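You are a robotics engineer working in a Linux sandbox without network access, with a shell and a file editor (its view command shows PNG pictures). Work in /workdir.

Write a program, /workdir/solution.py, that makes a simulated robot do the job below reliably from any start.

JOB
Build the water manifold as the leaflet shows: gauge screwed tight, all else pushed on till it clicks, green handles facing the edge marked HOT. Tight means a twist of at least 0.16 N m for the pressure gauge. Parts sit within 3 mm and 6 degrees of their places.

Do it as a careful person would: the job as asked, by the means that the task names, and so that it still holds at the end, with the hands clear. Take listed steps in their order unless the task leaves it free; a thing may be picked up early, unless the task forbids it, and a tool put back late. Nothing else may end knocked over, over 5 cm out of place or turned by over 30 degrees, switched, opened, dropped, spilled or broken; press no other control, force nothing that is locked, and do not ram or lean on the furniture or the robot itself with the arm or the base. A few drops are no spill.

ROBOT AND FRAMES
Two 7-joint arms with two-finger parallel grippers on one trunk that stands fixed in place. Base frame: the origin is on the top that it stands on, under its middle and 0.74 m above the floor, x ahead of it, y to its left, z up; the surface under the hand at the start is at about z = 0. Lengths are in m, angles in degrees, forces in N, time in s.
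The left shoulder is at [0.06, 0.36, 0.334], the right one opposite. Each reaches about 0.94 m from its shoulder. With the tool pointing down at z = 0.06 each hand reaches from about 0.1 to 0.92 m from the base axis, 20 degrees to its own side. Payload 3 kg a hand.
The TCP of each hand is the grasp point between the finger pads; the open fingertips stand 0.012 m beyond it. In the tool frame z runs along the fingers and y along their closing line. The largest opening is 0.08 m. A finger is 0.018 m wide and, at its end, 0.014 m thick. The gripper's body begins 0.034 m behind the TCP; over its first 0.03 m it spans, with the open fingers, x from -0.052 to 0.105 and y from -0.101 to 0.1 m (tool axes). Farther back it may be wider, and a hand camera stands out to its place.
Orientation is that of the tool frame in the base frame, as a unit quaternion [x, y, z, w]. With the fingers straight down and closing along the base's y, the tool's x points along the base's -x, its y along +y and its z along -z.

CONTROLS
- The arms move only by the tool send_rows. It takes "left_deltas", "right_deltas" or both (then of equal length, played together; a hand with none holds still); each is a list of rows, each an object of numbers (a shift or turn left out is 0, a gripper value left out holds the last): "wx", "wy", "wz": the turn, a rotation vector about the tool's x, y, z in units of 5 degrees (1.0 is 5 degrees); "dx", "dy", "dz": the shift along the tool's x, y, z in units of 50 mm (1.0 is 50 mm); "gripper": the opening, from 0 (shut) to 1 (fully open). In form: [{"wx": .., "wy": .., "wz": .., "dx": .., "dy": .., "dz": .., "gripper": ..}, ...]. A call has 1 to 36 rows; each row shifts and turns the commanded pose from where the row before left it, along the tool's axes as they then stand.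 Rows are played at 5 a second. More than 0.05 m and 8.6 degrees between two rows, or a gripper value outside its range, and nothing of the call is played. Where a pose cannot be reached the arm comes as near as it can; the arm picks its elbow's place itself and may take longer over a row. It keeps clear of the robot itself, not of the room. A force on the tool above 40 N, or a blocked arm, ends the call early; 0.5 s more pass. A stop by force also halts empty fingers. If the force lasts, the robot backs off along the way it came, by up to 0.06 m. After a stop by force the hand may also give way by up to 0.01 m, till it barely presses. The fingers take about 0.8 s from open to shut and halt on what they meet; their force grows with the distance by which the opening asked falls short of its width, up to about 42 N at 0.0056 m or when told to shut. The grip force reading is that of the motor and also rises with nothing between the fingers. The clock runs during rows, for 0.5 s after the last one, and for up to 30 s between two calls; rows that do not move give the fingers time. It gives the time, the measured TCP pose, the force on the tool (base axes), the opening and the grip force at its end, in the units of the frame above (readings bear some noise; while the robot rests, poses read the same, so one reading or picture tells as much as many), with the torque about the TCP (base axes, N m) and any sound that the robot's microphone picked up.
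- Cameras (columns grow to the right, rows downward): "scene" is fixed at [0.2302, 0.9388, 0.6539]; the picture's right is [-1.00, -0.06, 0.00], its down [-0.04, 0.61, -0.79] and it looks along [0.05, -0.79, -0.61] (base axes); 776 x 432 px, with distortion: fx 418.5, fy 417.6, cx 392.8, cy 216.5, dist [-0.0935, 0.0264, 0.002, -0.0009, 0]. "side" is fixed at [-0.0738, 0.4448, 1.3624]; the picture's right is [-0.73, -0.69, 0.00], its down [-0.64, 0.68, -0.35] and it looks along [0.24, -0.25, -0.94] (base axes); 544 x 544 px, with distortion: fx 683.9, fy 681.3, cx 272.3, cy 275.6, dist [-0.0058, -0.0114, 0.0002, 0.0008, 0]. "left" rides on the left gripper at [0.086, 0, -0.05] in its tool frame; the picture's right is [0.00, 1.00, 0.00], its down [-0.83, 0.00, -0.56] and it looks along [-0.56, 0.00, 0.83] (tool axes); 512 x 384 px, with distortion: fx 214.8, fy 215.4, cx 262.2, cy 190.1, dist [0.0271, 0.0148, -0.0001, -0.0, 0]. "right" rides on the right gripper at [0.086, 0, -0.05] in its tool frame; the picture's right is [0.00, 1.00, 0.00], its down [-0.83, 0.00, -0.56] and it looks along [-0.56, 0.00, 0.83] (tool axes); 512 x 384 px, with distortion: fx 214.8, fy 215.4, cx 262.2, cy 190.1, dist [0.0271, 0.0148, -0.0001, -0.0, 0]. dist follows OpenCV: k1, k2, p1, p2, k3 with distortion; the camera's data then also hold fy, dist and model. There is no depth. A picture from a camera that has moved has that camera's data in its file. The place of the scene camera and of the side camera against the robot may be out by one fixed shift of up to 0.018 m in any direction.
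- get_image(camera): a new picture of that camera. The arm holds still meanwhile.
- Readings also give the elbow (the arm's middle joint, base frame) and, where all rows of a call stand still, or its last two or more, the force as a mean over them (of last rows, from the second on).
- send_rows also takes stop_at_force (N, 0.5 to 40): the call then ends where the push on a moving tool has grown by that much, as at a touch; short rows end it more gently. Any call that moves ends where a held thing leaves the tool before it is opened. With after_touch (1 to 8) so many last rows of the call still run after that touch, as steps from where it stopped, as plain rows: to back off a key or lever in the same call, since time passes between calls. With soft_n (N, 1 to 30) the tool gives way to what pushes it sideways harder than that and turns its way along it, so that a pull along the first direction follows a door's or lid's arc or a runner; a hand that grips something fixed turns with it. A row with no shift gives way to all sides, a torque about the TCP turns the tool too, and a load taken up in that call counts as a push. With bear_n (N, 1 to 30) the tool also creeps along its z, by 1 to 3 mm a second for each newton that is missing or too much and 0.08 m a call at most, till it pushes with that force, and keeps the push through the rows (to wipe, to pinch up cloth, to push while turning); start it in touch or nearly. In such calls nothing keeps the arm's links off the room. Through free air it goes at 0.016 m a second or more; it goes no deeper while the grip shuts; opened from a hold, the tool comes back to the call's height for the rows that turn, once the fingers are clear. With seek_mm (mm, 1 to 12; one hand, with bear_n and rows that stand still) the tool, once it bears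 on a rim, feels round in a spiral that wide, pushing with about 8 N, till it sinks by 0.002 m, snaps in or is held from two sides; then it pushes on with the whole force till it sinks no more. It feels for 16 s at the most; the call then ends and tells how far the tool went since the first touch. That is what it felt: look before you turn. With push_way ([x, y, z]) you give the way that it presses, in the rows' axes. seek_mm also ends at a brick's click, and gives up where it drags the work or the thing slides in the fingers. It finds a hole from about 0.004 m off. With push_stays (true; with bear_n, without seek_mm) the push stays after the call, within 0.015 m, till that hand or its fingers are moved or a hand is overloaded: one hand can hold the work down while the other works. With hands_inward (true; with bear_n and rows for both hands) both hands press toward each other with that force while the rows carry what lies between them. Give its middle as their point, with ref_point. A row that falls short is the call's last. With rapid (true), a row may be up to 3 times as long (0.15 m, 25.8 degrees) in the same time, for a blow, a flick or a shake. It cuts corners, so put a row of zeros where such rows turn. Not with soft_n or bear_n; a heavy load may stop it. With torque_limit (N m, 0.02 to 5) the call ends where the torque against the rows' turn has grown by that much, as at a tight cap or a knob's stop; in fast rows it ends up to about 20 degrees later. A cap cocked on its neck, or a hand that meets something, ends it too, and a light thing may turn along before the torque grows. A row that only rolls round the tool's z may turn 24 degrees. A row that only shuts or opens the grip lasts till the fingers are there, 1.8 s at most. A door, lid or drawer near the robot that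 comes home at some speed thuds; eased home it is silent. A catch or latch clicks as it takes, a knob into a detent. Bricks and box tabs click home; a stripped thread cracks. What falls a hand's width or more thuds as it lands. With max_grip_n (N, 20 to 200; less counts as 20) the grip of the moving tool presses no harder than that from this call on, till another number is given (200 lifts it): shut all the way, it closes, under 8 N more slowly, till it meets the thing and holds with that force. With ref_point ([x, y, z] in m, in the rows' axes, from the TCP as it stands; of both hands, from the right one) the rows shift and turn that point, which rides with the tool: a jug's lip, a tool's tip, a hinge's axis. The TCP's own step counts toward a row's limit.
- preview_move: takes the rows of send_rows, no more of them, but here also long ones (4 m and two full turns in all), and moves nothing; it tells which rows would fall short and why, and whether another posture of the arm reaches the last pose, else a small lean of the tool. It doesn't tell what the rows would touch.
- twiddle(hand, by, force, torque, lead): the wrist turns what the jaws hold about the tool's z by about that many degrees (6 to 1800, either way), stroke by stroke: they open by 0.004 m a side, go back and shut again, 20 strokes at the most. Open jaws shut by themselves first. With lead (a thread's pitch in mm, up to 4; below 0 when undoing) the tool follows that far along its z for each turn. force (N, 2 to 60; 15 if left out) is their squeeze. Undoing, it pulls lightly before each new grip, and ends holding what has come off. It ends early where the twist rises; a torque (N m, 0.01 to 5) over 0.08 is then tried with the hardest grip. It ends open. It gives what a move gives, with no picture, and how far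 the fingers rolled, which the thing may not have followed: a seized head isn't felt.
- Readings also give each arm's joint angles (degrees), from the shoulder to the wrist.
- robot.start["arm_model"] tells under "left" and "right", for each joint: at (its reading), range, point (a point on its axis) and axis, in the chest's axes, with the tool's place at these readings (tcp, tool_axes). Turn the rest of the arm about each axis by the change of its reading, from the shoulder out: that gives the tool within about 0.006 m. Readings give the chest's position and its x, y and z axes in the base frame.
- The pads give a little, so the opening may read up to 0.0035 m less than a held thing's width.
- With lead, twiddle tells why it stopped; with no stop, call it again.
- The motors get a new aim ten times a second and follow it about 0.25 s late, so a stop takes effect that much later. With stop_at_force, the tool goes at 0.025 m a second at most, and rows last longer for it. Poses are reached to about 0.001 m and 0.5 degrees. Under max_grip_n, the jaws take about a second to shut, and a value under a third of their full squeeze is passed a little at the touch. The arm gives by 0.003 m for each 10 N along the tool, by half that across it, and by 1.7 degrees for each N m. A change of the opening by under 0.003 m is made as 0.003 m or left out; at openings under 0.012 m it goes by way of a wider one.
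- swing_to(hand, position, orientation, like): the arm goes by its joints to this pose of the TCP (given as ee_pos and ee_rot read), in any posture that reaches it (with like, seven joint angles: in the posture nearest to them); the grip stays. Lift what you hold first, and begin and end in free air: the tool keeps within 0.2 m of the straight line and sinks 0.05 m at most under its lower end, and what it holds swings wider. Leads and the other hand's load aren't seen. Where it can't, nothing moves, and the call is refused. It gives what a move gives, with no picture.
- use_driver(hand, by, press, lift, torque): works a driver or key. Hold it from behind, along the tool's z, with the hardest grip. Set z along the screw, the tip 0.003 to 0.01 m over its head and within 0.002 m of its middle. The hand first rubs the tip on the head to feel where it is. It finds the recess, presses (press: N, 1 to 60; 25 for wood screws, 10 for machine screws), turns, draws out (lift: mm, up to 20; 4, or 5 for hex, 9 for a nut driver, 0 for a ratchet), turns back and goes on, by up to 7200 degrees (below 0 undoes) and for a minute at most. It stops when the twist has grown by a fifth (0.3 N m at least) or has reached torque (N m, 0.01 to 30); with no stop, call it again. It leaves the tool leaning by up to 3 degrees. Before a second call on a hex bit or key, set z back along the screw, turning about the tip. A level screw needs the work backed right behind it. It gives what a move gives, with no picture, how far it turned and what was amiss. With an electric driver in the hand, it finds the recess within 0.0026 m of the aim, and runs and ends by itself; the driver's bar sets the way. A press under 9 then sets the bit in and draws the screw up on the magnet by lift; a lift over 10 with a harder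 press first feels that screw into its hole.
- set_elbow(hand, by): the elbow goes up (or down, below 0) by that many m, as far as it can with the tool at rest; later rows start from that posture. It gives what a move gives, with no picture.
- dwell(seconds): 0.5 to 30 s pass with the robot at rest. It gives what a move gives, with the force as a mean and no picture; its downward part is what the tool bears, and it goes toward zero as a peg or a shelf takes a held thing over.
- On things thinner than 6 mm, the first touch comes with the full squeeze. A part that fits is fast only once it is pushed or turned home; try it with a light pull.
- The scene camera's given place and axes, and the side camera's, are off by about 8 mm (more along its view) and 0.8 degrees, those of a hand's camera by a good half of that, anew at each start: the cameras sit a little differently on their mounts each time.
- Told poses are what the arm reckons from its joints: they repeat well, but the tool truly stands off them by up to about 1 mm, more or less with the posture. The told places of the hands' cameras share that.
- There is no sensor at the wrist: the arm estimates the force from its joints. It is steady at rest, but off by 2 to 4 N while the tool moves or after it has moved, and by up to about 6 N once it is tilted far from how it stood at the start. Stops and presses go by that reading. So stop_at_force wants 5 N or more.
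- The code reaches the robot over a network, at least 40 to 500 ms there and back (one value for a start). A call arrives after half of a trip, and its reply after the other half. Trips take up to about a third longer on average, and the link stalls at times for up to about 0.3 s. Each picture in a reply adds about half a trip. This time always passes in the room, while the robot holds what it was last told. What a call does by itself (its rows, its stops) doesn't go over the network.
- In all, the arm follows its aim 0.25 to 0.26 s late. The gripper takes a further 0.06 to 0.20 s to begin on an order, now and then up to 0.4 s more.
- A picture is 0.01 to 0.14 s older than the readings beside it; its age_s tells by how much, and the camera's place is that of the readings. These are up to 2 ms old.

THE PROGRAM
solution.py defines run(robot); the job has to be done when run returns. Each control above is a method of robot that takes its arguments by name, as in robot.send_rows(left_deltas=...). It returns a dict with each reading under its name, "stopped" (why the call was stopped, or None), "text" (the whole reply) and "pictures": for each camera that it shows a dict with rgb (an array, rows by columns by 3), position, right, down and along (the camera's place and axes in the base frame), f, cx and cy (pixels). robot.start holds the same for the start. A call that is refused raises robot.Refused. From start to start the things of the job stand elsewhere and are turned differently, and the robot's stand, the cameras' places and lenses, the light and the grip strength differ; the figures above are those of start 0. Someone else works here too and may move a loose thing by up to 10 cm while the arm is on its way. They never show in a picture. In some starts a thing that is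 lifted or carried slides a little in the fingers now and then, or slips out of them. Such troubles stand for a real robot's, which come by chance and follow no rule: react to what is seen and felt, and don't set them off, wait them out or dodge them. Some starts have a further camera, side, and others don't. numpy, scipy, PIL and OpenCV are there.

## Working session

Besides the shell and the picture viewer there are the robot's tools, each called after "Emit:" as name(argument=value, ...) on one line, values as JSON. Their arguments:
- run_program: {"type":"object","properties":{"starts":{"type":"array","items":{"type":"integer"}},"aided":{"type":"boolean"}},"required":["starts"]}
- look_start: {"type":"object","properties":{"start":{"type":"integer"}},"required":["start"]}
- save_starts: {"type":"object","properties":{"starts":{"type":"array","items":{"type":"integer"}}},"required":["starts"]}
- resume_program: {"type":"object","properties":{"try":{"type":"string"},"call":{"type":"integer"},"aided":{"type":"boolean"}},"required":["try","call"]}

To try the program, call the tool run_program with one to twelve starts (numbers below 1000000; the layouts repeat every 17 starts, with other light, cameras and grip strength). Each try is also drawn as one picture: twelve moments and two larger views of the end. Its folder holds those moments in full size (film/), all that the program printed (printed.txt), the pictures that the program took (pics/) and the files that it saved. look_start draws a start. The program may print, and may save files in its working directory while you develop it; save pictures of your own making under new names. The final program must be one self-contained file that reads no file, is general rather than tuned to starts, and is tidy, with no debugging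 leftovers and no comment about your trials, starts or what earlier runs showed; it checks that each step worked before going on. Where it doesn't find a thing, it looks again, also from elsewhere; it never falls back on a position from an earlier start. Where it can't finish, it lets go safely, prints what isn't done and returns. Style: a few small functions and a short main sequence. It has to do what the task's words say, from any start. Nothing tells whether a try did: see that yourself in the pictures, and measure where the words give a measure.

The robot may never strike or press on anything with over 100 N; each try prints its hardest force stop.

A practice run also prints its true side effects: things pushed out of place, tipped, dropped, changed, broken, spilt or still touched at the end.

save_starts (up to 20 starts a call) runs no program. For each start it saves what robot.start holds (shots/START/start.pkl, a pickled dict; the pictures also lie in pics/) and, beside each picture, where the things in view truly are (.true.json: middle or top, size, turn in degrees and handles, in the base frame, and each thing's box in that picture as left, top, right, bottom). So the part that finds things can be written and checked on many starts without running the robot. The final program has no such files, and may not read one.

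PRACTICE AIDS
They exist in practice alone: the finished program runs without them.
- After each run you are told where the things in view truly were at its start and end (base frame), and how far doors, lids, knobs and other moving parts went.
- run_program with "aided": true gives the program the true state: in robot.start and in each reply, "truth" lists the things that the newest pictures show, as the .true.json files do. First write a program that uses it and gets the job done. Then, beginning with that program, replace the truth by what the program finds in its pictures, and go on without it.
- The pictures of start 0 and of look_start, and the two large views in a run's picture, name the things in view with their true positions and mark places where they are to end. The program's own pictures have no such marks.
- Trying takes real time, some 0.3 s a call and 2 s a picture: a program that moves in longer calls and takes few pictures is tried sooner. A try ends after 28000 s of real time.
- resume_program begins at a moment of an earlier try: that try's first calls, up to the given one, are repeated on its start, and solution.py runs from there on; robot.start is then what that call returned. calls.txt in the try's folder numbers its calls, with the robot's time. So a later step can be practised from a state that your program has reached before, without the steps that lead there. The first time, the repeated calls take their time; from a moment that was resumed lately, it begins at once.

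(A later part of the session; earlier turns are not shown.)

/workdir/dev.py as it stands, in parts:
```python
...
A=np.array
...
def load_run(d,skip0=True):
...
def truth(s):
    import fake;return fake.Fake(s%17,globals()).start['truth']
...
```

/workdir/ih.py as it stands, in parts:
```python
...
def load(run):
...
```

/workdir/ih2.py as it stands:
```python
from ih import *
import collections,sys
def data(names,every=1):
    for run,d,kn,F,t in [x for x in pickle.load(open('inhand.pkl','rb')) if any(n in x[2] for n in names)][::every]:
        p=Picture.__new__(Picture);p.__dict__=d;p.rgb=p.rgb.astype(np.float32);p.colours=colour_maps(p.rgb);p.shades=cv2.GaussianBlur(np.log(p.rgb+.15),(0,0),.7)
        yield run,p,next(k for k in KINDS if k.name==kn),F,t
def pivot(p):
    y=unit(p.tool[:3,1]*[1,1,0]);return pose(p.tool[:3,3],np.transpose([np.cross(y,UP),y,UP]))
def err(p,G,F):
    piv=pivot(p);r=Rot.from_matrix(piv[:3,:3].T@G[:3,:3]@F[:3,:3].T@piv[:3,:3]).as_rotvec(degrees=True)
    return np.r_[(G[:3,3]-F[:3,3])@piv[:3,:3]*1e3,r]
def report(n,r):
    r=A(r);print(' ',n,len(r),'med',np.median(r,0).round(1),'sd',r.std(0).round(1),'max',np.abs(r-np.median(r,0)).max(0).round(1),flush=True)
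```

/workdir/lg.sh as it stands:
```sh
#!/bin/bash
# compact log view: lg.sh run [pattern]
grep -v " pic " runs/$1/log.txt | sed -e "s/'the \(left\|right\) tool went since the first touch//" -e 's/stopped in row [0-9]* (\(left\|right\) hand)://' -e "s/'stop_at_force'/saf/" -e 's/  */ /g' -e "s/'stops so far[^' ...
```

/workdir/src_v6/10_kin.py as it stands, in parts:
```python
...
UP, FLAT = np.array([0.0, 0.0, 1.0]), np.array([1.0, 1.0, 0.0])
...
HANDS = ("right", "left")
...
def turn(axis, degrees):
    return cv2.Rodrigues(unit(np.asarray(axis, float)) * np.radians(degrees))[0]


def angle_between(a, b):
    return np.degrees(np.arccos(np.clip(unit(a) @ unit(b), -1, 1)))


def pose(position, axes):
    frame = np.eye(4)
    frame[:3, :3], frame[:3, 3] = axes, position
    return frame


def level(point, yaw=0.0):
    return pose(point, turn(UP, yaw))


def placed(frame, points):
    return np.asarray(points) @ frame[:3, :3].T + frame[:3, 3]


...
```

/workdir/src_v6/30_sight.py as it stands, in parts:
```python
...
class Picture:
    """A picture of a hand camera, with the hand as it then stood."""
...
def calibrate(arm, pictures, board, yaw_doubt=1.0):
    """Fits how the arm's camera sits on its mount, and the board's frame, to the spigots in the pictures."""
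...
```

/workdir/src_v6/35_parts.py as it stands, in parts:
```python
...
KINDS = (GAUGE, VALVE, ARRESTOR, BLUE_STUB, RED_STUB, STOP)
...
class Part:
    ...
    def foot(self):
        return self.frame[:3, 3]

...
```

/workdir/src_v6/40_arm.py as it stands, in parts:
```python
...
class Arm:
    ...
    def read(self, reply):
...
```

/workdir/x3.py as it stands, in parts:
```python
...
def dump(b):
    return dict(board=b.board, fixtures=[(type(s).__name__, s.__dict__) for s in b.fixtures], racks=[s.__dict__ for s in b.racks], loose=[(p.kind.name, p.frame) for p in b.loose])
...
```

```bash
cd /workdir && ./lg.sh 028_start49 . 150 | grep -v -E "TREE|OFF|frames|odd|TW|shift" | grep -v -E "send . t[0-9]|g0\.[0-9]" | awk '/## found/{f++; if(f>1) next} !/## found/{f=0} /## rough/{r++; if(r>1) next} !/## rough/{r=0} {print}' | awk '/stick/{c=1} c' | awk '/fit .* valve on cold/{exit} {print}' | sed -n '1,120p'
```

```text
## stick right arrestor
## hover arrestor 0.461 [ 0.301 -0.195 0. ] | est [ 298.7 -195.8 0. ] 90.0 true arrestor [ 300. -195. 53.] -98.0 0
130 send r {saf: 12} t399 [ 298.6 -195.5 86.9] F [-3.2 0.6 -3.4] w 0.0384 0.1 
132 send r {saf: 12} t403 [ 297.9 -195.3 141.9] F [-2.1 0.4 -4.6] w 0.0214 29.7 
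## load arrestor SLID TRUE [ 3.7 -1.8 -0.6] tilt 13
## load arrestor SLID TRUE [ 5.7 -2.6 24.3] tilt 10
## TROUBLE the hand cannot bring the arrestor where it should go 
## load arrestor SLID TRUE [-9.1 -2.3 24.5] tilt 7
## load arrestor TRUE [-2.3 -1.2 24.9] tilt 5
## put down [ 0.301 -0.195 0. ] 0.107
169 send r {saf: 12} t455 [ 294.6 -199.5 141.3] F [-0.3 -0.2 -3.7] w 0.0214 29.7 
170 send r {saf: 6} t459 [ 295.5 -199. 102.1] F [-1.2 1. -0.9] w 0.0214 29.7 [' FORCE']
172 send r {saf: 24} t464 [ 296.1 -198.9 171.5] F [-1.1 0.3 -4.9] w 0.0384 0.1 
## followed [ 0.301 -0.195 0. ] 0.201 | est [ 297.4 -199.1 0. ] 90.0 true arrestor [ 287. -208. 58.] -77.0 24
## followed [ 0.301 -0.195 0. ] 0.237 | est [ 299.3 -199.2 0. ] 90.0 true arrestor [ 287. -208. 58.] -77.0 24
## TROUBLE the arrestor is not where it was 
## rough arrestor 0.423 [ 0.289 -0.206 0.052] 23.68
## found arrestor 0.424 mid [ 289.6 -206.2 51.1] axis [-0.3 -0.31 0.9 ] x [ 0.95 -0.05 0.3 ]
## stick right arrestor
## hover arrestor 0.469 [ 0.234 -0.196 0. ] | est [ 235.6 -197.4 0. ] 90.0 true arrestor [ 235. -195. 53.] -98.0 0
203 send r {saf: 12} t574 [ 235.5 -197.9 87.3] F [-0.9 0.1 -1.3] w 0.0384 0.0 
205 send r {saf: 12} t578 [ 235.4 -198. 141.9] F [-0.5 0.2 -2.6] w 0.0214 30.5 
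## load arrestor SLID TRUE [ 3.7 -3.1 -1.5] tilt 11
## TROUBLE the hand cannot bring the arrestor where it should go 
## load arrestor TRUE [0.1 1.8 0.4] tilt 1
## put down [ 0.234 -0.196 0. ] 0.03
241 send r {saf: 12} t625 [ 234.7 -195.4 117.1] F [-1.7 -0.3 -1.7] w 0.0212 29.9 
242 send r {saf: 6} t629 [ 234.6 -196.2 87.9] F [-0.4 0.2 0.3] w 0.0212 29.6 [' FORCE']
244 send r {saf: 24} t634 [ 234.3 -195.6 158.1] F [-0.1 0.3 -1.8] w 0.0382 0.1 
## followed [ 0.234 -0.196 0. ] 0.35 | est [ 234.4 -196.1 0. ] 90.0 true arrestor [ 234. -194. 53.] -93.0 0
## stick right arrestor
## hover arrestor 0.455 [ 0.234 -0.196 0. ] | est [ 234.9 -196.2 0. ] 90.0 true arrestor [ 234. -194. 53.] -93.0 0
253 send r {saf: 12} t676 [ 234.8 -196.4 86.9] F [-0.3 0.6 -2. ] w 0.0382 0.0 
255 send r {saf: 12} t681 [ 235. -196.5 141.9] F [-0.8 1.6 -3.3] w 0.0212 29.9 
## load arrestor SLID TRUE [ 3.4 -2.1 -1.3] tilt 12
## load arrestor TRUE [ 5. -2.7 21.9] tilt 11
272 send r {saf: 12} t703 [176. 309.6 113.3] F [-4.2 1.4 -6.2] w 0.0212 30.0 
273 send r {saf: 12} t706 [193.5 339.7 114. ] F [-4.7 0. -2.8] w 0.0212 29.9 
275 send r {saf: 24} t710 [192. 336.5 163.6] F [-3.4 2.5 -6.3] w 0.0212 30.2 
## followed [0.185 0.375 0. ] 0.518 | est [173.7 365.7 0. ] 90.0 true end stop [174. 366. 15.] -90.0 0
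## load arrestor SLID TRUE [ 4.7 -0.6 21.4] tilt 11
## TROUBLE the hand cannot bring the arrestor where it should go 
## load arrestor SLID TRUE [-6.5 -1.1 21.8] tilt 2
## load arrestor TRUE [-2.6 -0.5 21.6] tilt 4
## put down [ 0.234 -0.196 0. ] 0.132
307 send r {saf: 12} t756 [ 227.1 -197.8 139.7] F [-1.8 -0.5 -4.2] w 0.0212 29.8 
308 send r {saf: 6} t760 [ 228.5 -197.4 101.8] F [-1.5 0.6 -3. ] w 0.0212 30.0 [' FORCE']
310 send r {saf: 24} t765 [ 228.8 -197.6 171.5] F [-3. 0. -4.8] w 0.0382 0.0 
## followed [ 0.234 -0.196 0. ] 0.176 | est [ 229.6 -195.6 0. ] 90.0 true arrestor [ 221. -197. 60.] -169.0 19
## followed [ 0.234 -0.196 0. ] 0.324 | est [ 233.1 -195.8 0. ] 90.0 true arrestor [ 221. -197. 60.] -169.0 19
## stick right arrestor
## hover arrestor 0.237 [ 0.233 -0.196 0. ] | est [ 229.8 -199.5 0. ] 90.0 true arrestor [ 221. -197. 60.] -169.0 19
321 send r {saf: 12} t811 [ 229.6 -199.3 122.3] F [-1.1 -0.9 -1.5] w 0.0382 0.1 [' FORCE']
## TROUBLE the right hand met something 
322 send r {saf: 24} t814 [ 229.5 -199.8 173.2] F [ 0.5 -0.2 -1.7] w 0.0382 0.1 
## stick right arrestor
## hover arrestor 0.175 [ 0.23 -0.199 0. ] | est [ 226.7 -200.1 0. ] 90.0 true arrestor [ 220. -195. 59.] -164.0 20
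## TROUBLE the arrestor is not where it was 
## rough arrestor 0.427 [ 0.223 -0.196 0.052] 18.95
## found arrestor 0.435 mid [ 222.9 -195.6 52.8] axis [-0.35 -0.01 0.94] x [ 0.94 -0. 0.35]
## stick left red stub
## hover red stub 0.329 [0.341 0.581 0. ] | est [339.7 579.7 0. ] 90.0 true ipe stub [340. 580. 50.] -90.0 0
354 send l {saf: 12} t953 [339.7 580.1 85.2] F [-1.5 0.9 0.5] w 0.0321 0.1 
356 send l {saf: 12} t957 [339.3 579.6 140.1] F [-1.3 1.1 1.7] w 0.0153 30.2 
## load red stub TRUE [-0.3 -0.7 -0.1] tilt 15
378 send l {saf: 12} t988 [186.9 334.5 88.4] F [-0.5 -0.9 0.7] w 0.0153 30.0 
379 send l {saf: 12} t991 [195.8 368.3 88.1] F [-1.4 -0.9 -0.1] w 0.0153 29.6 
381 send l {saf: 24} t995 [194.7 364.9 138.8] F [-0.8 -0.9 0. ] w 0.0153 30.2 
## followed [0.181 0.395 0. ] 0.456 | est [180.9 394.6 0. ] 90.0 true end stop [180. 394. 15.] -88.0 0
## load red stub TRUE [-0.3 -0.1 -0.1] tilt 14
388 send l {saf: 12} t1009 [183. 371.7 88.3] F [-2.8 0.6 -0.4] w 0.0153 30.1 
389 send l {saf: 12} t1012 [200.1 402.3 88.1] F [-2.1 -0.2 -0.2] w 0.0153 29.7 
391 send l {saf: 24} t1016 [198.9 398.1 138.5] F [-1.9 0.3 0. ] w 0.0153 30.1 
## followed [0.196 0.421 0. ] 0.365 | est [195.9 420.3 0. ] 90.0 true end stop [196. 420. 15.] -89.0 0
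## load red stub TRUE [ 0.8 -1.1 0.4] tilt 0
## put down [0.341 0.58 0. ] 0.241
405 send l {saf: 12} t1035 [340.2 580.5 114.9] F [-2.3 1.3 0.4] w 0.0153 29.6 
406 send l {saf: 6} t1038 [340.8 580.7 85.1] F [-1.1 0. 0.8] w 0.0153 29.8 [' FORCE']
408 send l {saf: 24} t1043 [340.4 580.5 154.7] F [-1.4 1. -0.3] w 0.0323 0.1 
## followed [0.341 0.58 0. ] 0.335 | est [341.2 580.7 0. ] 90.0 true ipe stub [341. 581. 50.] -100.0 0
## hover end stop 0.406 [0.196 0.42 0. ] | est [195.8 420.1 0. ] 90.0 true end stop [196. 420. 15.] -89.0 0
416 send l {saf: 12} t1058 [195.2 420.2 19.7] F [-1. 0. 1.1] w 0.0422 0.1 
418 send l {saf: 12} t1061 [195.4 420.3 56.1] F [-0.2 0.6 0.2] w 0.0 23.0 [' the held thing left the tool']
## TROUBLE the end stop slipped out of the left hand 
419 send l {saf: 24} t1064 [195.4 420.6 105.5] F [-1.7 -0.2 0.5] w 0.0 22.9 
## rough end stop 0.487 [0.22 0.408 0.014] 90.524
## found end stop 0.471 mid [219.6 408.6 14.3] axis [ 0.94 -0.33 -0.09] x [-0.08 0.03 -1. ]
## stick left red stub
## hover red stub 0.373 [0.341 0.581 0. ] | est [341.8 580.7 0. ] 90.0 true ipe stub [341. 581. 50.] -100.0 0
442 send l {saf: 12} t1155 [341.9 581.4 85.4] F [-1.7 0.1 1.3] w 0.0319 0.1 
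444 send l {saf: 12} t1160 [341.8 581.2 139.9] F [-1.3 1.9 0.4] w 0.0149 29.9 
## load red stub TRUE [-0.2 -0.3 0.1] tilt 3
468 send l {saf: 12} t1191 [198.5 392.3 89.5] F [-2.2 0.4 0.7] w 0.0149 29.9 
469 send l {saf: 12} t1194 [230. 410.5 89.1] F [-2.5 -0.6 0. ] w 0.0149 29.9 
471 send l {saf: 24} t1198 [226. 408.9 139.2] F [-1.7 0.5 -1.1] w 0.0149 29.7 
## followed [0.233 0.428 0.015] 0.486 | est [215.6 439.4 13.5] 249.9 true end stop [231. 434. 14.] -110.0 90
## load red stub TRUE [-0.5 0.4 0.6] tilt 3
483 send l {saf: 12} t1219 [202.9 438.9 88.8] F [-0.9 2.1 -0.4] w 0.0149 30.2 
484 send l {saf: 12} t1222 [238.7 437.8 88.7] F [-2.2 1.1 0.4] w 0.0149 30.1 
486 send l {saf: 24} t1226 [234.7 439. 139.6] F [-2.8 1.9 -0.2] w 0.0149 30.3 
## followed [0.246 0.439 0.013] 0.502 | est [242. 436.5 16.8] 267.0 true end stop [259. 434. 13.] 84.0 90
## load red stub TRUE [0.2 0.2 0.2] tilt 2
496 send l {saf: 12} t1243 [238.3 411.6 89.3] F [0. 1.2 0.8] w 0.0149 30.2 
497 send l {saf: 12} t1247 [262.1 436.5 89.4] F [-1.5 -0.2 -0.5] w 0.0149 30.2 
499 send l {saf: 24} t1250 [259. 433.2 139.3] F [-0.1 1.6 -0.7] w 0.0149 29.9 
## followed [0.263 0.458 0.017] 0.507 | est [259.8 463.7 19.2] 250.0 true end stop [275. 458. 13.] 65.0 90
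## load red stub TRUE [ 0.1 0.7 -0.9] tilt 2
509 send l {saf: 12} t1268 [249.1 468.3 89.1] F [-1. 1.2 0.4] w 0.0151 29.4 
510 send l {saf: 12} t1271 [283.4 458.8 89.1] F [-2. 1.2 -0.1] w 0.0151 30.3 
512 send l {saf: 24} t1275 [279.5 459.6 139. ] F [-2.1 1.8 0.1] w 0.0151 30.5 
## followed [0.289 0.456 0.019] 0.502 | est [286.1 455.1 17.7] 249.6 true end stop [302. 450. 13.] 71.0 90
## TROUBLE the hand cannot bring the red stub where it should go 
## load red stub TRUE [-0.3 0. -0.4] tilt 1
## put down [0.34 0.581 0. ] 0.188
524 send l {saf: 12} t1299 [340.3 581.2 115. ] F [-1.6 0.5 0.5] w 0.0151 30.5 
525 send l {saf: 6} t1303 [341.4 581.1 84.7] F [-1.7 1.6 1. ] w 0.0151 30.1 [' FORCE']
527 send l {saf: 24} t1308 [340.8 581. 155. ] F [-1.4 1.3 0.4] w 0.0321 0.1 
## followed [0.34 0.581 0. ] 0.38 | est [341.5 581.4 0. ] 90.0 true ipe stub [341. 581. 50.] -89.0 0
## hover end stop 0.399 [0.286 0.455 0.018] | est [286.4 454.4 17.7] 251.2 true end stop [302. 450. 13.] 71.0 90
536 send l {saf: 12} t1325 [305.5 450.4 17.2] F [ 0.7 -0.1 0.8] w 0.0601 0.1 
```

```bash
cd /workdir && grep -n -E "pic|shift|load" runs/028_start49/log.txt | awk -F: '$1>60 && $1<200' | grep -B3 -E "load arrestor" | cut -c1-110 | head -60; cat t20.py
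```

```text
97:147 pic 25 right
98:## shift arrestor 25.5 0.0 0.267 0.091
99:## shift arrestor 0.0 -5.5 0.197 0.092
100:## load arrestor SLID TRUE [ 3.7 -1.8 -0.6]  tilt 13
101:149 pic 26 right
102:## shift arrestor 1.0 0.0 0.2 0.197
103:## shift arrestor 0.0 -14.5 0.231 0.198
104:## load arrestor SLID TRUE [ 5.7 -2.6 24.3]  tilt 10
107:163 pic 27 right
108:## shift arrestor 20.5 0.0 0.211 0.133
109:## shift arrestor 0.0 11.5 0.276 0.132
110:## load arrestor SLID TRUE [-9.1 -2.3 24.5]  tilt 7
111:168 pic 28 right
112:## shift arrestor -3.0 -0.0 0.259 0.247
113:## shift arrestor 0.0 2.0 0.293 0.247
114:## load arrestor  TRUE [-2.3 -1.2 24.9]  tilt 5
--
149:221 pic 38 right
150:## shift arrestor 27.5 0.0 0.229 0.07
151:## shift arrestor 0.0 -7.5 0.237 0.076
152:## load arrestor SLID TRUE [ 3.7 -3.1 -1.5]  tilt 11
155:240 pic 39 right
156:## shift arrestor -2.0 -0.0 0.299 0.285
157:## shift arrestor 0.0 -0.5 0.292 0.281
158:## load arrestor  TRUE [0.1 1.8 0.4]  tilt 1
--
175:269 pic 42 right
176:## shift arrestor 23.0 0.0 0.259 0.11
177:## shift arrestor 0.0 -6.5 0.227 0.118
178:## load arrestor SLID TRUE [ 3.4 -2.1 -1.3]  tilt 12
179:271 pic 43 right
180:## shift arrestor 10.5 0.0 0.223 0.197
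181:## shift arrestor 0.0 -2.0 0.246 0.199
182:## load arrestor  TRUE [ 5.  -2.7 21.9]  tilt 11
--
192:294 pic 46 right
193:## shift arrestor 12.5 0.0 0.224 0.188
194:## shift arrestor 0.0 -9.5 0.256 0.188
195:## load arrestor SLID TRUE [ 4.7 -0.6 21.4]  tilt 11
from dev import *
import re,sys
run=sys.argv[1];want=list(map(int,sys.argv[2:]))
S={n:T for n,_,T in pickle.load(open(f'runs/{run}/truth.pkl','rb'))}
fs=sorted((f for f in glob.glob(f'runs/{run}/pics/*t.png') if '/000_' not in f),key=lambda f:int(f.split('/')[-1].split('_')[0]))
calls={int(m[2]):int(m[1]) for l in open(f'runs/{run}/log.txt') if (m:=re.match(r'(\d+) pic (\d+)',l))}
MOUNT=pose([.0864,0,-.0505],np.transpose([[0,1,0],[-.827,0,-.562],[-.562,0,.827]]))
ims=[]
for k in want:
    f=fs[k-1];j=json.load(open(f[:-4]+'.json'));T=pose(j['position'],np.transpose([j['right'],j['down'],j['along']]))@inverse(MOUNT)
    t=min(S[calls[k]],key=lambda t:norm(A(t['centre'])-T[:3,3]));R=T[:3,:3]
    print(k,f[-14:],'lean',round(np.degrees(np.arcsin(R[2,0]))),t['name'],(placed(inverse(T),t['centre'])*1e3).round(1),t.get('tilt'),t.get('yaw'))
    ims.append(cv2.imread(f)[110:384,150:370])
show(ims,len(ims),'a',1.3)
```

```bash
cd /workdir && python t20.py 028_start49 25 26 27 28 38 39 42 43 46 && python - <<'E'
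import cv2,numpy as np
i=cv2.imread('/workdir/v/a.png');w=i.shape[1]//9
cv2.imwrite('/workdir/v/a.png',np.vstack([i[:,:5*w],np.hstack([i[:,5*w:9*w],0*i[:,:w]])]))
E
```

```text
25 /176_right.png lean 59 copper hammer arrestor [-25.5   0.2  22.2] 13 -148.0
26 /178_right.png lean 60 copper hammer arrestor [-27.2   0.3  20.9] 10 -148.0
27 /193_right.png lean 56 copper hammer arrestor [-27.2   1.   20.8] 7 -98.0
28 /198_right.png lean 45 copper hammer arrestor [-27.5   0.6  20.8] 5 -78.0
38 /256_right.png lean 60 copper hammer arrestor [-27.   -0.4  22.1] 11 137.0
39 /276_right.png lean 49 copper hammer arrestor [-27.8   0.   21.1] 1 -93.0
42 /306_right.png lean 60 copper hammer arrestor [-26.2   0.2  22.4] 12 138.0
43 /308_right.png lean 60 copper hammer arrestor [-26.5   0.1  21.1] 11 139.0
46 /332_right.png lean 60 copper hammer arrestor [-26.6   0.4  21.8] 11 154.0
```

View /workdir/v/a.png

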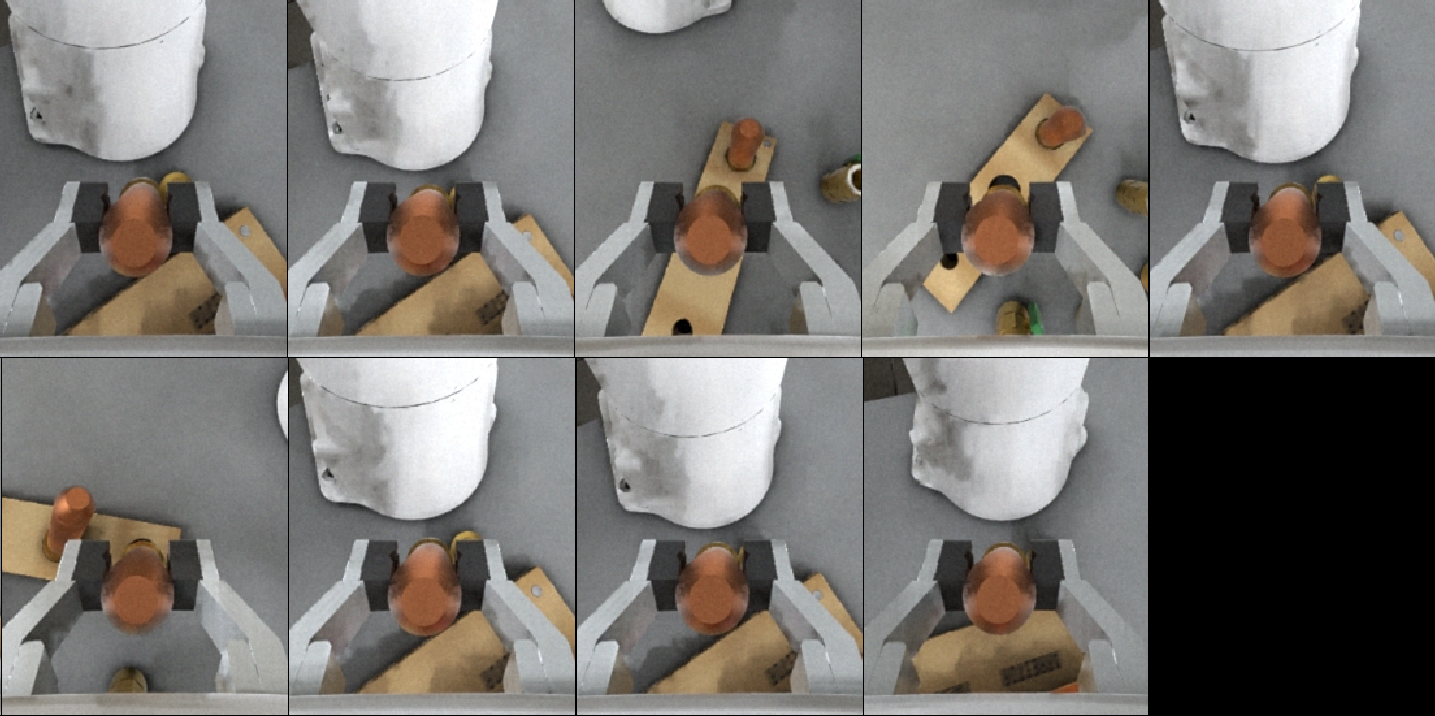

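```bash
cd /workdir && cat ih4.py | head -50; cat slides.py | head -40; ls runs | tr '\n' ' '; du -sh runs
```

```text
from ih2 import *
def loads(names,every=1):
    for run,p,k,F,t in data(names,every):
        p.covers=[];yield run,p,k,F,t
def fit1(k,hold,pics,len_,spread):
    pivot=pose(np.zeros(3),np.transpose([np.cross([0,1,0],hold[:3,2]),[0,1,0],hold[:3,2]]))
    seen,s=refine(k,hold,pics,pivot,spread,lenient=len_)
    ch=inverse(pivot)@seen@inverse(hold)@pivot;top=k.length*UP
    return np.r_[(seen-hold)[:3,3]@pivot[:3,:3]*1e3,Rot.from_matrix(ch[:3,:3]).as_rotvec(degrees=True),pics[0].project(placed(seen,top))[1]-pics[0].project(placed(hold,top))[1],s]
if __name__=='__main__':
  D=list(loads(['stub','arrestor','valve','stop'],2));print(len(D))
  for len_ in map(float,sys.argv[1:]):
    R=collections.defaultdict(list)
    for run,p,k,F,t in D:
        R[k.name.split()[-1]].append(fit1(k,inverse(p.tool)@F,[p.of_load()],len_,[.002,.0007,.002,.7,3,4*bool(k.handle)]))
    print('lenient',len_)
    for n,r in R.items():report(n,r)
import sys,re
for r in sys.argv[1:]:
    cur=None;k=0
    for l in open(f'runs/{r}/log.txt'):
        if l.startswith('## move'):cur=l[8:].strip();k=0;prev=None
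        m=re.match(r'## load (\S+) \[(.*?)\] \[(.*?)\] TRUE \[(.*?)\] (\S*) tilt (\S+)',l)
        if m:
            d=[float(x) for x in m[4].split()];k+=1
            if prev and (max(abs(a-b) for a,b in zip(d,prev))>2 or int(m[6])>2):print(r,cur,k,'prev',prev,l[8:].strip())
            prev=d
002_start0 003_start0 004_start11 005_start11 006_start11 007_start11 008_start11 009_start11 010_start11 011_start11 012_start11 013_start17 013_start18 013_start19 013_start20 013_start21 013_start22 013_start23 013_start24 013_start27 013_start32 014_start1 015_start2 015_start3 015_start4 015_start6 016_start6 017_start12 017_start35 017_start36 017_start7 017_start8 017_start9 018_start0 018_start4 019_start4 020_start1 020_start11 020_start2 020_start3 021_start0 021_start4 021_start7 021_start9 022_start14 022_start15 022_start5 022_start7 023_start14 024_start1 024_start2 025_start10 025_start14 025_start15 025_start5 026_start11 026_start12 026_start13 026_start16 026_start5 026_start6 026_start7 026_start8 027_start11 027_start5 027_start6 027_start7 028_start42 028_start44 028_start46 028_start48 028_start49 028_start51 2.3G	runs
```

```bash
cd /workdir && cat > ih5.py <<'E'
from dev import *
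import dev,re,sys,collections
def note(*a,**k):pass
dev.note=note
def build():
  D=[]
  for d in sorted(glob.glob('runs/02[4-9]_*')+glob.glob('runs/0[3-9]*')):
    try:S={n:T for n,_,T in pickle.load(open(d+'/truth.pkl','rb'))}
    except Exception:continue
    arms,P=load_run(d);P.sort(key=lambda p:int(p.name.split('/')[-1].split('_')[0]))
    L=open(d+'/log.txt').read().split('\n')
    ns=next(int(m[2]) for l in L[next(i for i,l in enumerate(L) if 'stock' in l)::-1] if (m:=re.match(r'(\d+) pic (\d+)',l)))
    board=level(A([.315,.19,0]))
    try:
        for h in HANDS:calibrate(arms[h],[p for p in P[:ns] if p.arm.hand==h],board,1 if h=='right' else .002)
    except Trouble as t:print(d,t);continue
    hold=None
    for l in L:
        if m:=re.match(r'(\d+) pic (\d+)',l):call,p=int(m[1]),P[int(m[2])-1]
        if m:=re.match(r'## hover (.*?) [\d.]+ \[.*\| est \[(.*?)\] (\S+)',l):
            kind=next(k for k in KINDS if k.name==m[1]);foot=A(m[2].split(),float)/1e3;R=p.tool[:3,:3];yaw=float(m[3])-90;hold=None
        if m:=re.match(r'\d+ send . +g0.00 t\d+ \[(.*?)\].* w (\S+)',l):
            tool=pose(A(m[1].split(),float)/1e3,R);w=float(m[2])
            hold=inverse(tool)@level(foot,yaw) if abs(foot[2])<1e-4 else None
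            if hold is not None:hold[1,3]=0
        if l.startswith('## load') and 'TRUE' in l and hold is not None:
            t=min((t for t in S[call] if all(x in t['name'] for x in kind.name.split())),key=lambda t:norm(A(t['centre'])-p.tool[:3,3]))
            c=placed(inverse(p.tool),t['centre']);up=p.tool[2,:3]
            cands=[turn([0,1,0],a)@hold[:3,:3] for a in np.arange(-40,40,.25)]
            off=A([.0055*bool(kind.handle),0,kind.length/2])
            sc=[abs(angle_between(r[:,2],up)-t['tilt'])+ 300*abs(np.cross(c-r@off*0-r[:,0]*off[0],r[:,2])[1])*(kind.length>.08) for r in cands]
            r=cands[int(np.argmin(A(sc)+.02*np.abs(np.arange(-40,40,.25))))];F=pose(c-r@off,r)
            j=json.load(open(p.name[:-4]+'.json'))
            D.append(dict(name=p.name,j=j,kind=kind.name,hold=hold,true=F,w=w,err=p.arm.mount_error.copy(),tool=p.tool,cast=np.median(p.arm.casts,0)))
    print(d,len(D),flush=True)
  pickle.dump(D,open('inhand5.pkl','wb'))
def pic(x):
    a=types.SimpleNamespace(hand='',mount_error=x['err'],casts=[x['cast']]*5,opening=x['w'],tool=x['tool'],load=None)
    return Picture(dict(x['j'],rgb=cv2.imread(x['name'])[:,:,::-1]),a)
if __name__=='__main__':build()
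E
time python ih5.py 2>&1 | tail -4
python - <<'E'
from ih5 import *
D=pickle.load(open('inhand5.pkl','rb'))
for x in D:
    h,t=x['hold'],x['true'];sw=Rot.from_matrix(t[:3,:3]@h[:3,:3].T).as_rotvec(degrees=True)[1]
    k=next(k for k in KINDS if k.name==x['kind']);g=placed(inverse(h),np.zeros(3));d=placed(t,g)*1e3
    tilt=angle_between(x['tool'][:3,:3]@h[:3,2],UP)
    if abs(sw)>3 or norm(d)>4 or tilt>8:print(x['name'][5:-4].replace('/pics',''),x['kind'],'lean',round(angle_between(h[:3,2],-UP)),'tilt',round(tilt),'swing',round(sw,1),'slide',(d@h[:3,:3]).round(1))
print(len(D))
E
```

```text
  File "/workdir/ih5.py", line 12, in build
    ns=next(int(m[2]) for l in L[next(i for i,l in enumerate(L) if 'stock' in l)::-1] if (m:=re.match(r'(\d+) pic (\d+)',l)))
                                 ~~~~^^^^^^^^^^^^^^^^^^^^^^^^^^^^^^^^^^^^^^^^^^^
StopIteration
real	0m0.622s
user	0m0.702s
sys	0m0.060s
Traceback (most recent call last):
  File "<stdin>", line 2, in <module>
FileNotFoundError: [Errno 2] No such file or directory: 'inhand5.pkl'
```

```bash
cd /workdir && sed -i "s/    ns=next(int(m\[2\]) for l in L\[next(i for i,l in enumerate(L) if 'stock' in l)::-1\]/    ns=next(int(m[2]) for l in L[next((i for i,l in enumerate(L) if 'stock' in l or 'hover' in l))::-1]/" ih5.py && time python ih5.py 2>&1 | tail -4
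cat > ih6.py <<'E'
from ih5 import *
D=pickle.load(open('inhand5.pkl','rb'))
for x in D:
    h,t=x['hold'],x['true'];sw=Rot.from_matrix(t[:3,:3]@h[:3,:3].T).as_rotvec(degrees=True)[1]
    k=next(k for k in KINDS if k.name==x['kind']);g=placed(inverse(h),np.zeros(3));d=placed(t,g)*1e3
    tilt=angle_between(x['tool'][:3,:3]@h[:3,2],UP)
    if abs(sw)>3 or norm(d)>4 or tilt>8:print(x['name'][5:-4].replace('/pics',''),x['kind'],'lean',round(angle_between(h[:3,2],-UP)),'tilt',round(tilt),'swing',round(sw,1),'slide',(d@h[:3,:3]).round(1))
print(len(D))
E
python ih6.py
```

```text
  File "/workdir/ih5.py", line 12, in build
    ns=next(int(m[2]) for l in L[next((i for i,l in enumerate(L) if 'stock' in l or 'hover' in l))::-1] if (m:=re.match(r'(\d+) pic (\d+)',l)))
                                 ~~~~^^^^^^^^^^^^^^^^^^^^^^^^^^^^^^^^^^^^^^^^^^^^^^^^^^^^^^^^^^^^^
StopIteration
real	0m0.730s
user	0m0.854s
sys	0m0.072s
Traceback (most recent call last):
  File "/workdir/ih6.py", line 2, in <module>
    D=pickle.load(open('inhand5.pkl','rb'))
                  ~~~~^^^^^^^^^^^^^^^^^^^^
FileNotFoundError: [Errno 2] No such file or directory: 'inhand5.pkl'
```

```bash
cd /workdir && for d in runs/024* runs/025*; do echo $d $(wc -l < $d/log.txt) $(grep -c "load" $d/log.txt); done; sed -i "s/^    arms,P=load_run(d);/    if 'hover' not in open(d+'\/log.txt').read():continue\n    arms,P=load_run(d);/" ih5.py && time python ih5.py 2>&1 | tail -4 && python ih6.py
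```

```text
runs/024_start1 99 0
runs/024_start2 83 0
runs/025_start10 529 22
runs/025_start14 525 26
runs/025_start15 818 34
runs/025_start5 364 16
runs/025_start15 76
runs/025_start5 90
runs/026_start11 95
runs/026_start12 108
real	5m34.239s
user	0m49.168s
sys	2m28.453s
Traceback (most recent call last):
  File "/workdir/ih6.py", line 2, in <module>
    D=pickle.load(open('inhand5.pkl','rb'))
                  ~~~~^^^^^^^^^^^^^^^^^^^^
FileNotFoundError: [Errno 2] No such file or directory: 'inhand5.pkl'
```

```bash
cd /workdir && pkill -f ih5.py; cat > ih5.py <<'E'
from dev import *
import dev,re,sys,collections,os
def note(*a,**k):pass
dev.note=note
MOUNT=pose([.0864,0,-.0505],np.transpose([[0,1,0],[-.827,0,-.562],[-.562,0,.827]]))
def files(d):return sorted((f for f in glob.glob(d+'/pics/*t.png') if '/000_' not in f),key=lambda f:int(f.split('/')[-1].split('_')[0]))
def meta(f):
    j=json.load(open(f[:-4]+'.json'));return j,pose(j['position'],np.transpose([j['right'],j['down'],j['along']]))@inverse(MOUNT)
def shot(f,a,opening=.08):
    j,a.tool=meta(f);a.opening=opening;p=Picture(dict(j,rgb=cv2.imread(f)[:,:,::-1]),a);p.name=f;return p
def hand_of(f):return f[:-4].split('_')[-1]
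def calibrated(d):
    cache=pickle.load(open('cal5.pkl','rb')) if os.path.exists('cal5.pkl') else {}
    if d not in cache:
        L=open(d+'/log.txt').read().split('\n');F=files(d)
        ns=next(int(m[2]) for l in L[next((i for i,l in enumerate(L) if 'stock' in l or 'hover' in l))::-1] if (m:=re.match(r'(\d+) pic (\d+)',l)))
        arms={h:types.SimpleNamespace(hand=h,mount_error=np.zeros(6),casts=[],load=None) for h in HANDS}
        for h in HANDS:
            arms[h].board=calibrate(arms[h],[shot(f,arms[h]) for f in F[:ns] if hand_of(f)==h],level(A([.315,.19,0])),1 if h=='right' else .002)
        cache[d]=arms;pickle.dump(cache,open('cal5.pkl','wb'))
    return cache[d]
def build():
  D=[]
  for d in sorted(glob.glob('runs/02[5-9]_*')+glob.glob('runs/0[3-9]*')):
    try:S={n:T for n,_,T in pickle.load(open(d+'/truth.pkl','rb'))}
    except Exception:continue
    L=open(d+'/log.txt').read().split('\n');F=files(d)
    try:arms=calibrated(d)
    except Trouble as t:print(d,t);continue
    hold=None
    for l in L:
        if m:=re.match(r'(\d+) pic (\d+)',l):call,f=int(m[1]),F[int(m[2])-1];T=meta(f)[1]
        if m:=re.match(r'## hover (.*?) [\d.]+ \[.*\| est \[(.*?)\] (\S+)',l):
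            kind=next(k for k in KINDS if k.name==m[1]);foot=A(m[2].split(),float)/1e3;R=T[:3,:3];yaw=float(m[3])-90;hold=None
        if m:=re.match(r'\d+ send . +g0.00 t\d+ \[(.*?)\].* w (\S+)',l):
            tool=pose(A(m[1].split(),float)/1e3,R);w=float(m[2])
            hold=inverse(tool)@level(foot,yaw) if abs(foot[2])<1e-4 else None
            if hold is not None:hold[1,3]=0
        if l.startswith('## load') and 'TRUE' in l and hold is not None:
            t=min((t for t in S[call] if all(x in t['name'] for x in kind.name.split())),key=lambda t:norm(A(t['centre'])-T[:3,3]),default=None)
            if t is None:continue
            c=placed(inverse(T),t['centre']);up=T[2,:3];angs=np.arange(-40,40,.25)
            cands=[turn([0,1,0],a)@hold[:3,:3] for a in angs]
            off=A([.0055*bool(kind.handle),0,kind.length/2])
            sc=[abs(angle_between(r[:,2],up)-t['tilt'])+ 300*abs(np.cross(c-r[:,0]*off[0],r[:,2])[1])*(kind.length>.08) for r in cands]
            r=cands[int(np.argmin(A(sc)+.02*np.abs(angs)))];a=arms[hand_of(f)]
            D.append(dict(name=f,kind=kind.name,hold=hold,true=pose(c-r@off,r),w=w,err=a.mount_error.copy(),tool=T,cast=np.median(a.casts,0)))
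    print(d,len(D),flush=True)
  pickle.dump(D,open('inhand5.pkl','wb'))
def pic(x):
    return shot(x['name'],types.SimpleNamespace(hand='',mount_error=x['err'],casts=[x['cast']]*5,load=None),x['w'])
if __name__=='__main__':build()
E
time python ih5.py 2>&1 | tail -3 && python ih6.py
```

```text
runs/028_start48 368
runs/028_start49 401
runs/028_start51 419
025_start10/169_left arrestor lean 30 tilt 30 swing -1.0 slide [-0.6 -0.6  0.4]
025_start10/171_left arrestor lean 30 tilt 30 swing -2.0 slide [-1.2 -0.6 -0.3]
025_start14/172_left arrestor lean 30 tilt 15 swing -0.0 slide [ 1.6 -0.2  0.5]
025_start14/190_left arrestor lean 30 tilt 30 swing 0.2 slide [ 1.4 -0.1  0.4]
025_start14/192_left arrestor lean 30 tilt 30 swing 0.2 slide [1.5 0.1 0.3]
025_start14/548_right arrestor lean 30 tilt 0 swing -1.7 slide [ -0.8  -1.4 -10.6]
025_start14/550_right arrestor lean 30 tilt 0 swing -2.0 slide [ -0.6  -0.5 -10. ]
025_start15/175_right arrestor lean 30 tilt 30 swing 0.0 slide [ 0.9 -0.2  0.2]
025_start15/293_left arrestor lean 30 tilt 30 swing 0.2 slide [-2.1 -1.3  0.1]
025_start15/318_left arrestor lean 30 tilt 30 swing -9.5 slide [-2.1 -0.4  0.5]
025_start15/324_left arrestor lean 30 tilt 0 swing -11.0 slide [-2.9 -0.7 -0. ]
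025_start15/353_left arrestor lean 42 tilt 18 swing 0.5 slide [-0.4  2.9 -0.5]
025_start15/384_left arrestor lean 42 tilt 0 swing 4.0 slide [ 0.1  1.7 -0.2]
025_start15/470_left arrestor lean 42 tilt 18 swing 7.8 slide [-1.   2.3 -0.1]
025_start15/472_left arrestor lean 42 tilt 18 swing 8.0 slide [-1.6  2.5 -0.1]
025_start15/506_left arrestor lean 42 tilt 6 swing 8.0 slide [-0.7  1.1 -0.2]
025_start15/639_left arrestor lean 30 tilt 30 swing 0.2 slide [-1.9 -1.1 -0.3]
025_start15/651_left arrestor lean 30 tilt 15 swing 0.0 slide [-1.8 -2.   0.4]
025_start15/664_left arrestor lean 30 tilt 30 swing 0.2 slide [-1.4 -1.   0.2]
025_start5/168_left arrestor lean 30 tilt 29 swing -0.5 slide [0.5 0.2 0.8]
025_start5/192_left arrestor lean 30 tilt 15 swing -7.0 slide [0.8 0.4 0.9]
025_start5/205_left arrestor lean 30 tilt 30 swing -7.0 slide [ 0.8 -0.1  1.2]
025_start5/234_left arrestor lean 30 tilt 8 swing -8.0 slide [ 1.4 -0.4  0.5]
025_start5/261_left arrestor lean 30 tilt 30 swing 0.3 slide [ 1.1 -1.   0.4]
025_start5/287_left arrestor lean 30 tilt 15 swing -0.0 slide [ 0.5 -0.2  0.7]
025_start5/374_left end stop lean 15 tilt 0 swing -3.8 slide [-1.4 -1.5 -4.7]
025_start5/386_left end stop lean 15 tilt 0 swing -3.0 slide [-1.   0.1 -4.5]
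026_start11/173_left red stub lean 42 tilt 0 swing -6.7 slide [-0.7  0.6 -0.6]
026_start11/176_left red stub lean 42 tilt 0 swing -6.7 slide [-0.6 -0.6 -0.9]
026_start12/174_left red stub lean 42 tilt 0 swing -4.0 slide [-0.6 -1.3  0.5]
026_start12/177_left red stub lean 42 tilt 0 swing -4.0 slide [-0.5 -1.6  0. ]
026_start13/168_right arrestor lean 30 tilt 30 swing -0.2 slide [ 1.2 -0.1 -0.1]
026_start13/673_left blue stub lean 30 tilt 0 swing 0.3 slide [ -0.4   0.3 -23.3]
026_start13/675_left blue stub lean 30 tilt 1 swing -0.0 slide [ -0.7  -0.3 -23. ]
026_start13/701_left red stub lean 30 tilt 0 swing -0.0 slide [ -0.5   0.5 -12.2]
026_start13/703_left red stub lean 30 tilt 0 swing -0.0 slide [ -0.1   0.5 -11.9]
026_start16/176_right arrestor lean 30 tilt 30 swing -0.7 slide [0.5 0.5 0. ]
026_start16/200_right arrestor lean 30 tilt 0 swing -3.0 slide [-0.1  0.7  0.4]
026_start16/203_right arrestor lean 30 tilt 3 swing -3.3 slide [-0.2  0.3  0.5]
026_start16/229_right arrestor lean 30 tilt 15 swing 0.0 slide [-0.  -0.2 -1.1]
026_start16/275_left arrestor lean 15 tilt 30 swing -0.0 slide [-1.8 -0.5 -0.3]
026_start16/282_left arrestor lean 15 tilt 30 swing -0.0 slide [-1.4  0.1  0.5]
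026_start16/682_left red stub lean 30 tilt 0 swing 0.0 slide [  0.1  -0.6 -17.6]
026_start16/684_left red stub lean 30 tilt 0 swing 0.0 slide [  0.5  -0.9 -18.2]
026_start16/740_left red stub lean 30 tilt 0 swing -0.7 slide [ -0.6  -0.1 -22.5]
026_start16/742_left red stub lean 30 tilt 0 swing 1.0 slide [  0.2   0.5 -22.3]
026_start5/208_left arrestor lean 15 tilt 30 swing -0.7 slide [0.1 0.2 0.7]
026_start5/221_left arrestor lean 15 tilt 29 swing -14.5 slide [-1.4 -0.6  0.3]
026_start5/228_left arrestor lean 15 tilt 30 swing -15.0 slide [-1.4  0.1  0.5]
026_start5/242_left arrestor lean 15 tilt 45 swing -20.7 slide [-0.8  0.3  0.6]
026_start5/245_left arrestor lean 15 tilt 45 swing -22.7 slide [-0.8  0.5  0.6]
026_start5/247_left arrestor lean 15 tilt 45 swing -27.8 slide [-1.2  0.3  0.9]
026_start5/249_left arrestor lean 15 tilt 45 swing -29.8 slide [-1.4 -0.   1.5]
026_start5/258_left arrestor lean 15 tilt 45 swing -30.5 slide [-0.7  0.2  0.7]
026_start5/275_left arrestor lean 15 tilt 45 swing -32.0 slide [-1.2 -0.3  1.2]
026_start5/298_left arrestor lean 15 tilt 26 swing -32.0 slide [-0.4 -0.1  1. ]
026_start5/300_left arrestor lean 15 tilt 26 swing -32.0 slide [-0.1  0.1  0.6]
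026_start7/369_right valve lean 30 tilt 0 swing -0.2 slide [-1.   5.5 -0.7]
026_start8/163_left red stub lean 42 tilt 3 swing -6.0 slide [-0.1 -1.1 -0.4]
026_start8/175_left red stub lean 42 tilt 0 swing 0.0 slide [4.2 1.6 0. ]
026_start8/444_left arrestor lean 30 tilt 0 swing -0.0 slide [ 4.9 -0.7  0.7]
027_start5/173_left arrestor lean 15 tilt 30 swing -1.7 slide [-0.7 -0.6 -0. ]
027_start5/185_left arrestor lean 15 tilt 30 swing -13.8 slide [-1.8 -0.4  0.2]
027_start5/199_left arrestor lean 15 tilt 30 swing -13.8 slide [-1.4 -0.2  0.6]
027_start5/213_left arrestor lean 15 tilt 30 swing -14.0 slide [-1.7 -0.4  0.7]
027_start5/221_left arrestor lean 15 tilt 30 swing -14.0 slide [-1.1  0.   0.5]
027_start5/238_left arrestor lean 15 tilt 13 swing -14.2 slide [-0.3  0.   0.2]
028_start42/240_left end stop lean 15 tilt 0 swing -0.3 slide [-2.  -5.9 -1.5]
028_start42/242_left end stop lean 15 tilt 0 swing -0.3 slide [-2.  -6.4 -1.5]
028_start42/305_right arrestor lean 30 tilt 15 swing -0.5 slide [ 2.  -0.8  0.2]
028_start42/523_left valve lean 30 tilt 0 swing 6.0 slide [ -1.5   0.4 -13.2]
028_start42/531_left valve lean 30 tilt 0 swing 6.0 slide [ -1.6   1.  -12.9]
028_start42/708_left valve lean 30 tilt 0 swing 0.8 slide [-4.2 -4.8 -0.1]
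028_start44/173_left arrestor lean 30 tilt 30 swing -0.7 slide [ 1.6 -0.7  0.5]
028_start44/175_left arrestor lean 30 tilt 30 swing -0.7 slide [ 2.  -0.8  1. ]
028_start44/295_right arrestor lean 30 tilt 30 swing -0.3 slide [ 2.4 -0.  -0.4]
028_start48/430_left arrestor lean 30 tilt 30 swing 0.3 slide [-0.1 -0.1  0.2]
028_start49/176_right arrestor lean 42 tilt 17 swing -4.3 slide [1.3 0.5 0.3]
028_start49/178_right arrestor lean 42 tilt 18 swing -7.8 slide [ 1.3  0.7 -0.1]
028_start49/193_right arrestor lean 42 tilt 14 swing -7.3 slide [1.5 1.4 0. ]
028_start49/198_right arrestor lean 42 tilt 3 swing -7.8 slide [ 1.6  1.1 -0.2]
028_start49/256_right arrestor lean 42 tilt 18 swing -6.7 slide [ 0.3  0.9 -0.6]
028_start49/276_right arrestor lean 42 tilt 7 swing -8.5 slide [-0.2  1.1 -0.5]
028_start49/306_right arrestor lean 42 tilt 18 swing -5.8 slide [-0.4  0.9 -0.5]
028_start49/308_right arrestor lean 42 tilt 18 swing -7.0 slide [-0.4  1.4  0.2]
028_start49/332_right arrestor lean 42 tilt 18 swing -7.3 slide [-0.5  0.7 -0.4]
028_start49/342_right arrestor lean 42 tilt 10 swing -11.5 slide [-0.7 -1.2 -0.3]
028_start49/345_right arrestor lean 42 tilt 3 swing -7.3 slide [-0.5  1.7 -0.3]
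028_start49/420_left red stub lean 30 tilt 15 swing 0.0 slide [-0.2 -1.2 -0. ]
028_start49/431_left red stub lean 30 tilt 15 swing -0.5 slide [-0.8 -0.7 -0. ]
028_start51/170_left arrestor lean 30 tilt 15 swing 0.3 slide [ 1.3 -0.5  0.3]
419
real	1m31.440s
user	1m28.429s
sys	0m2.429s
```

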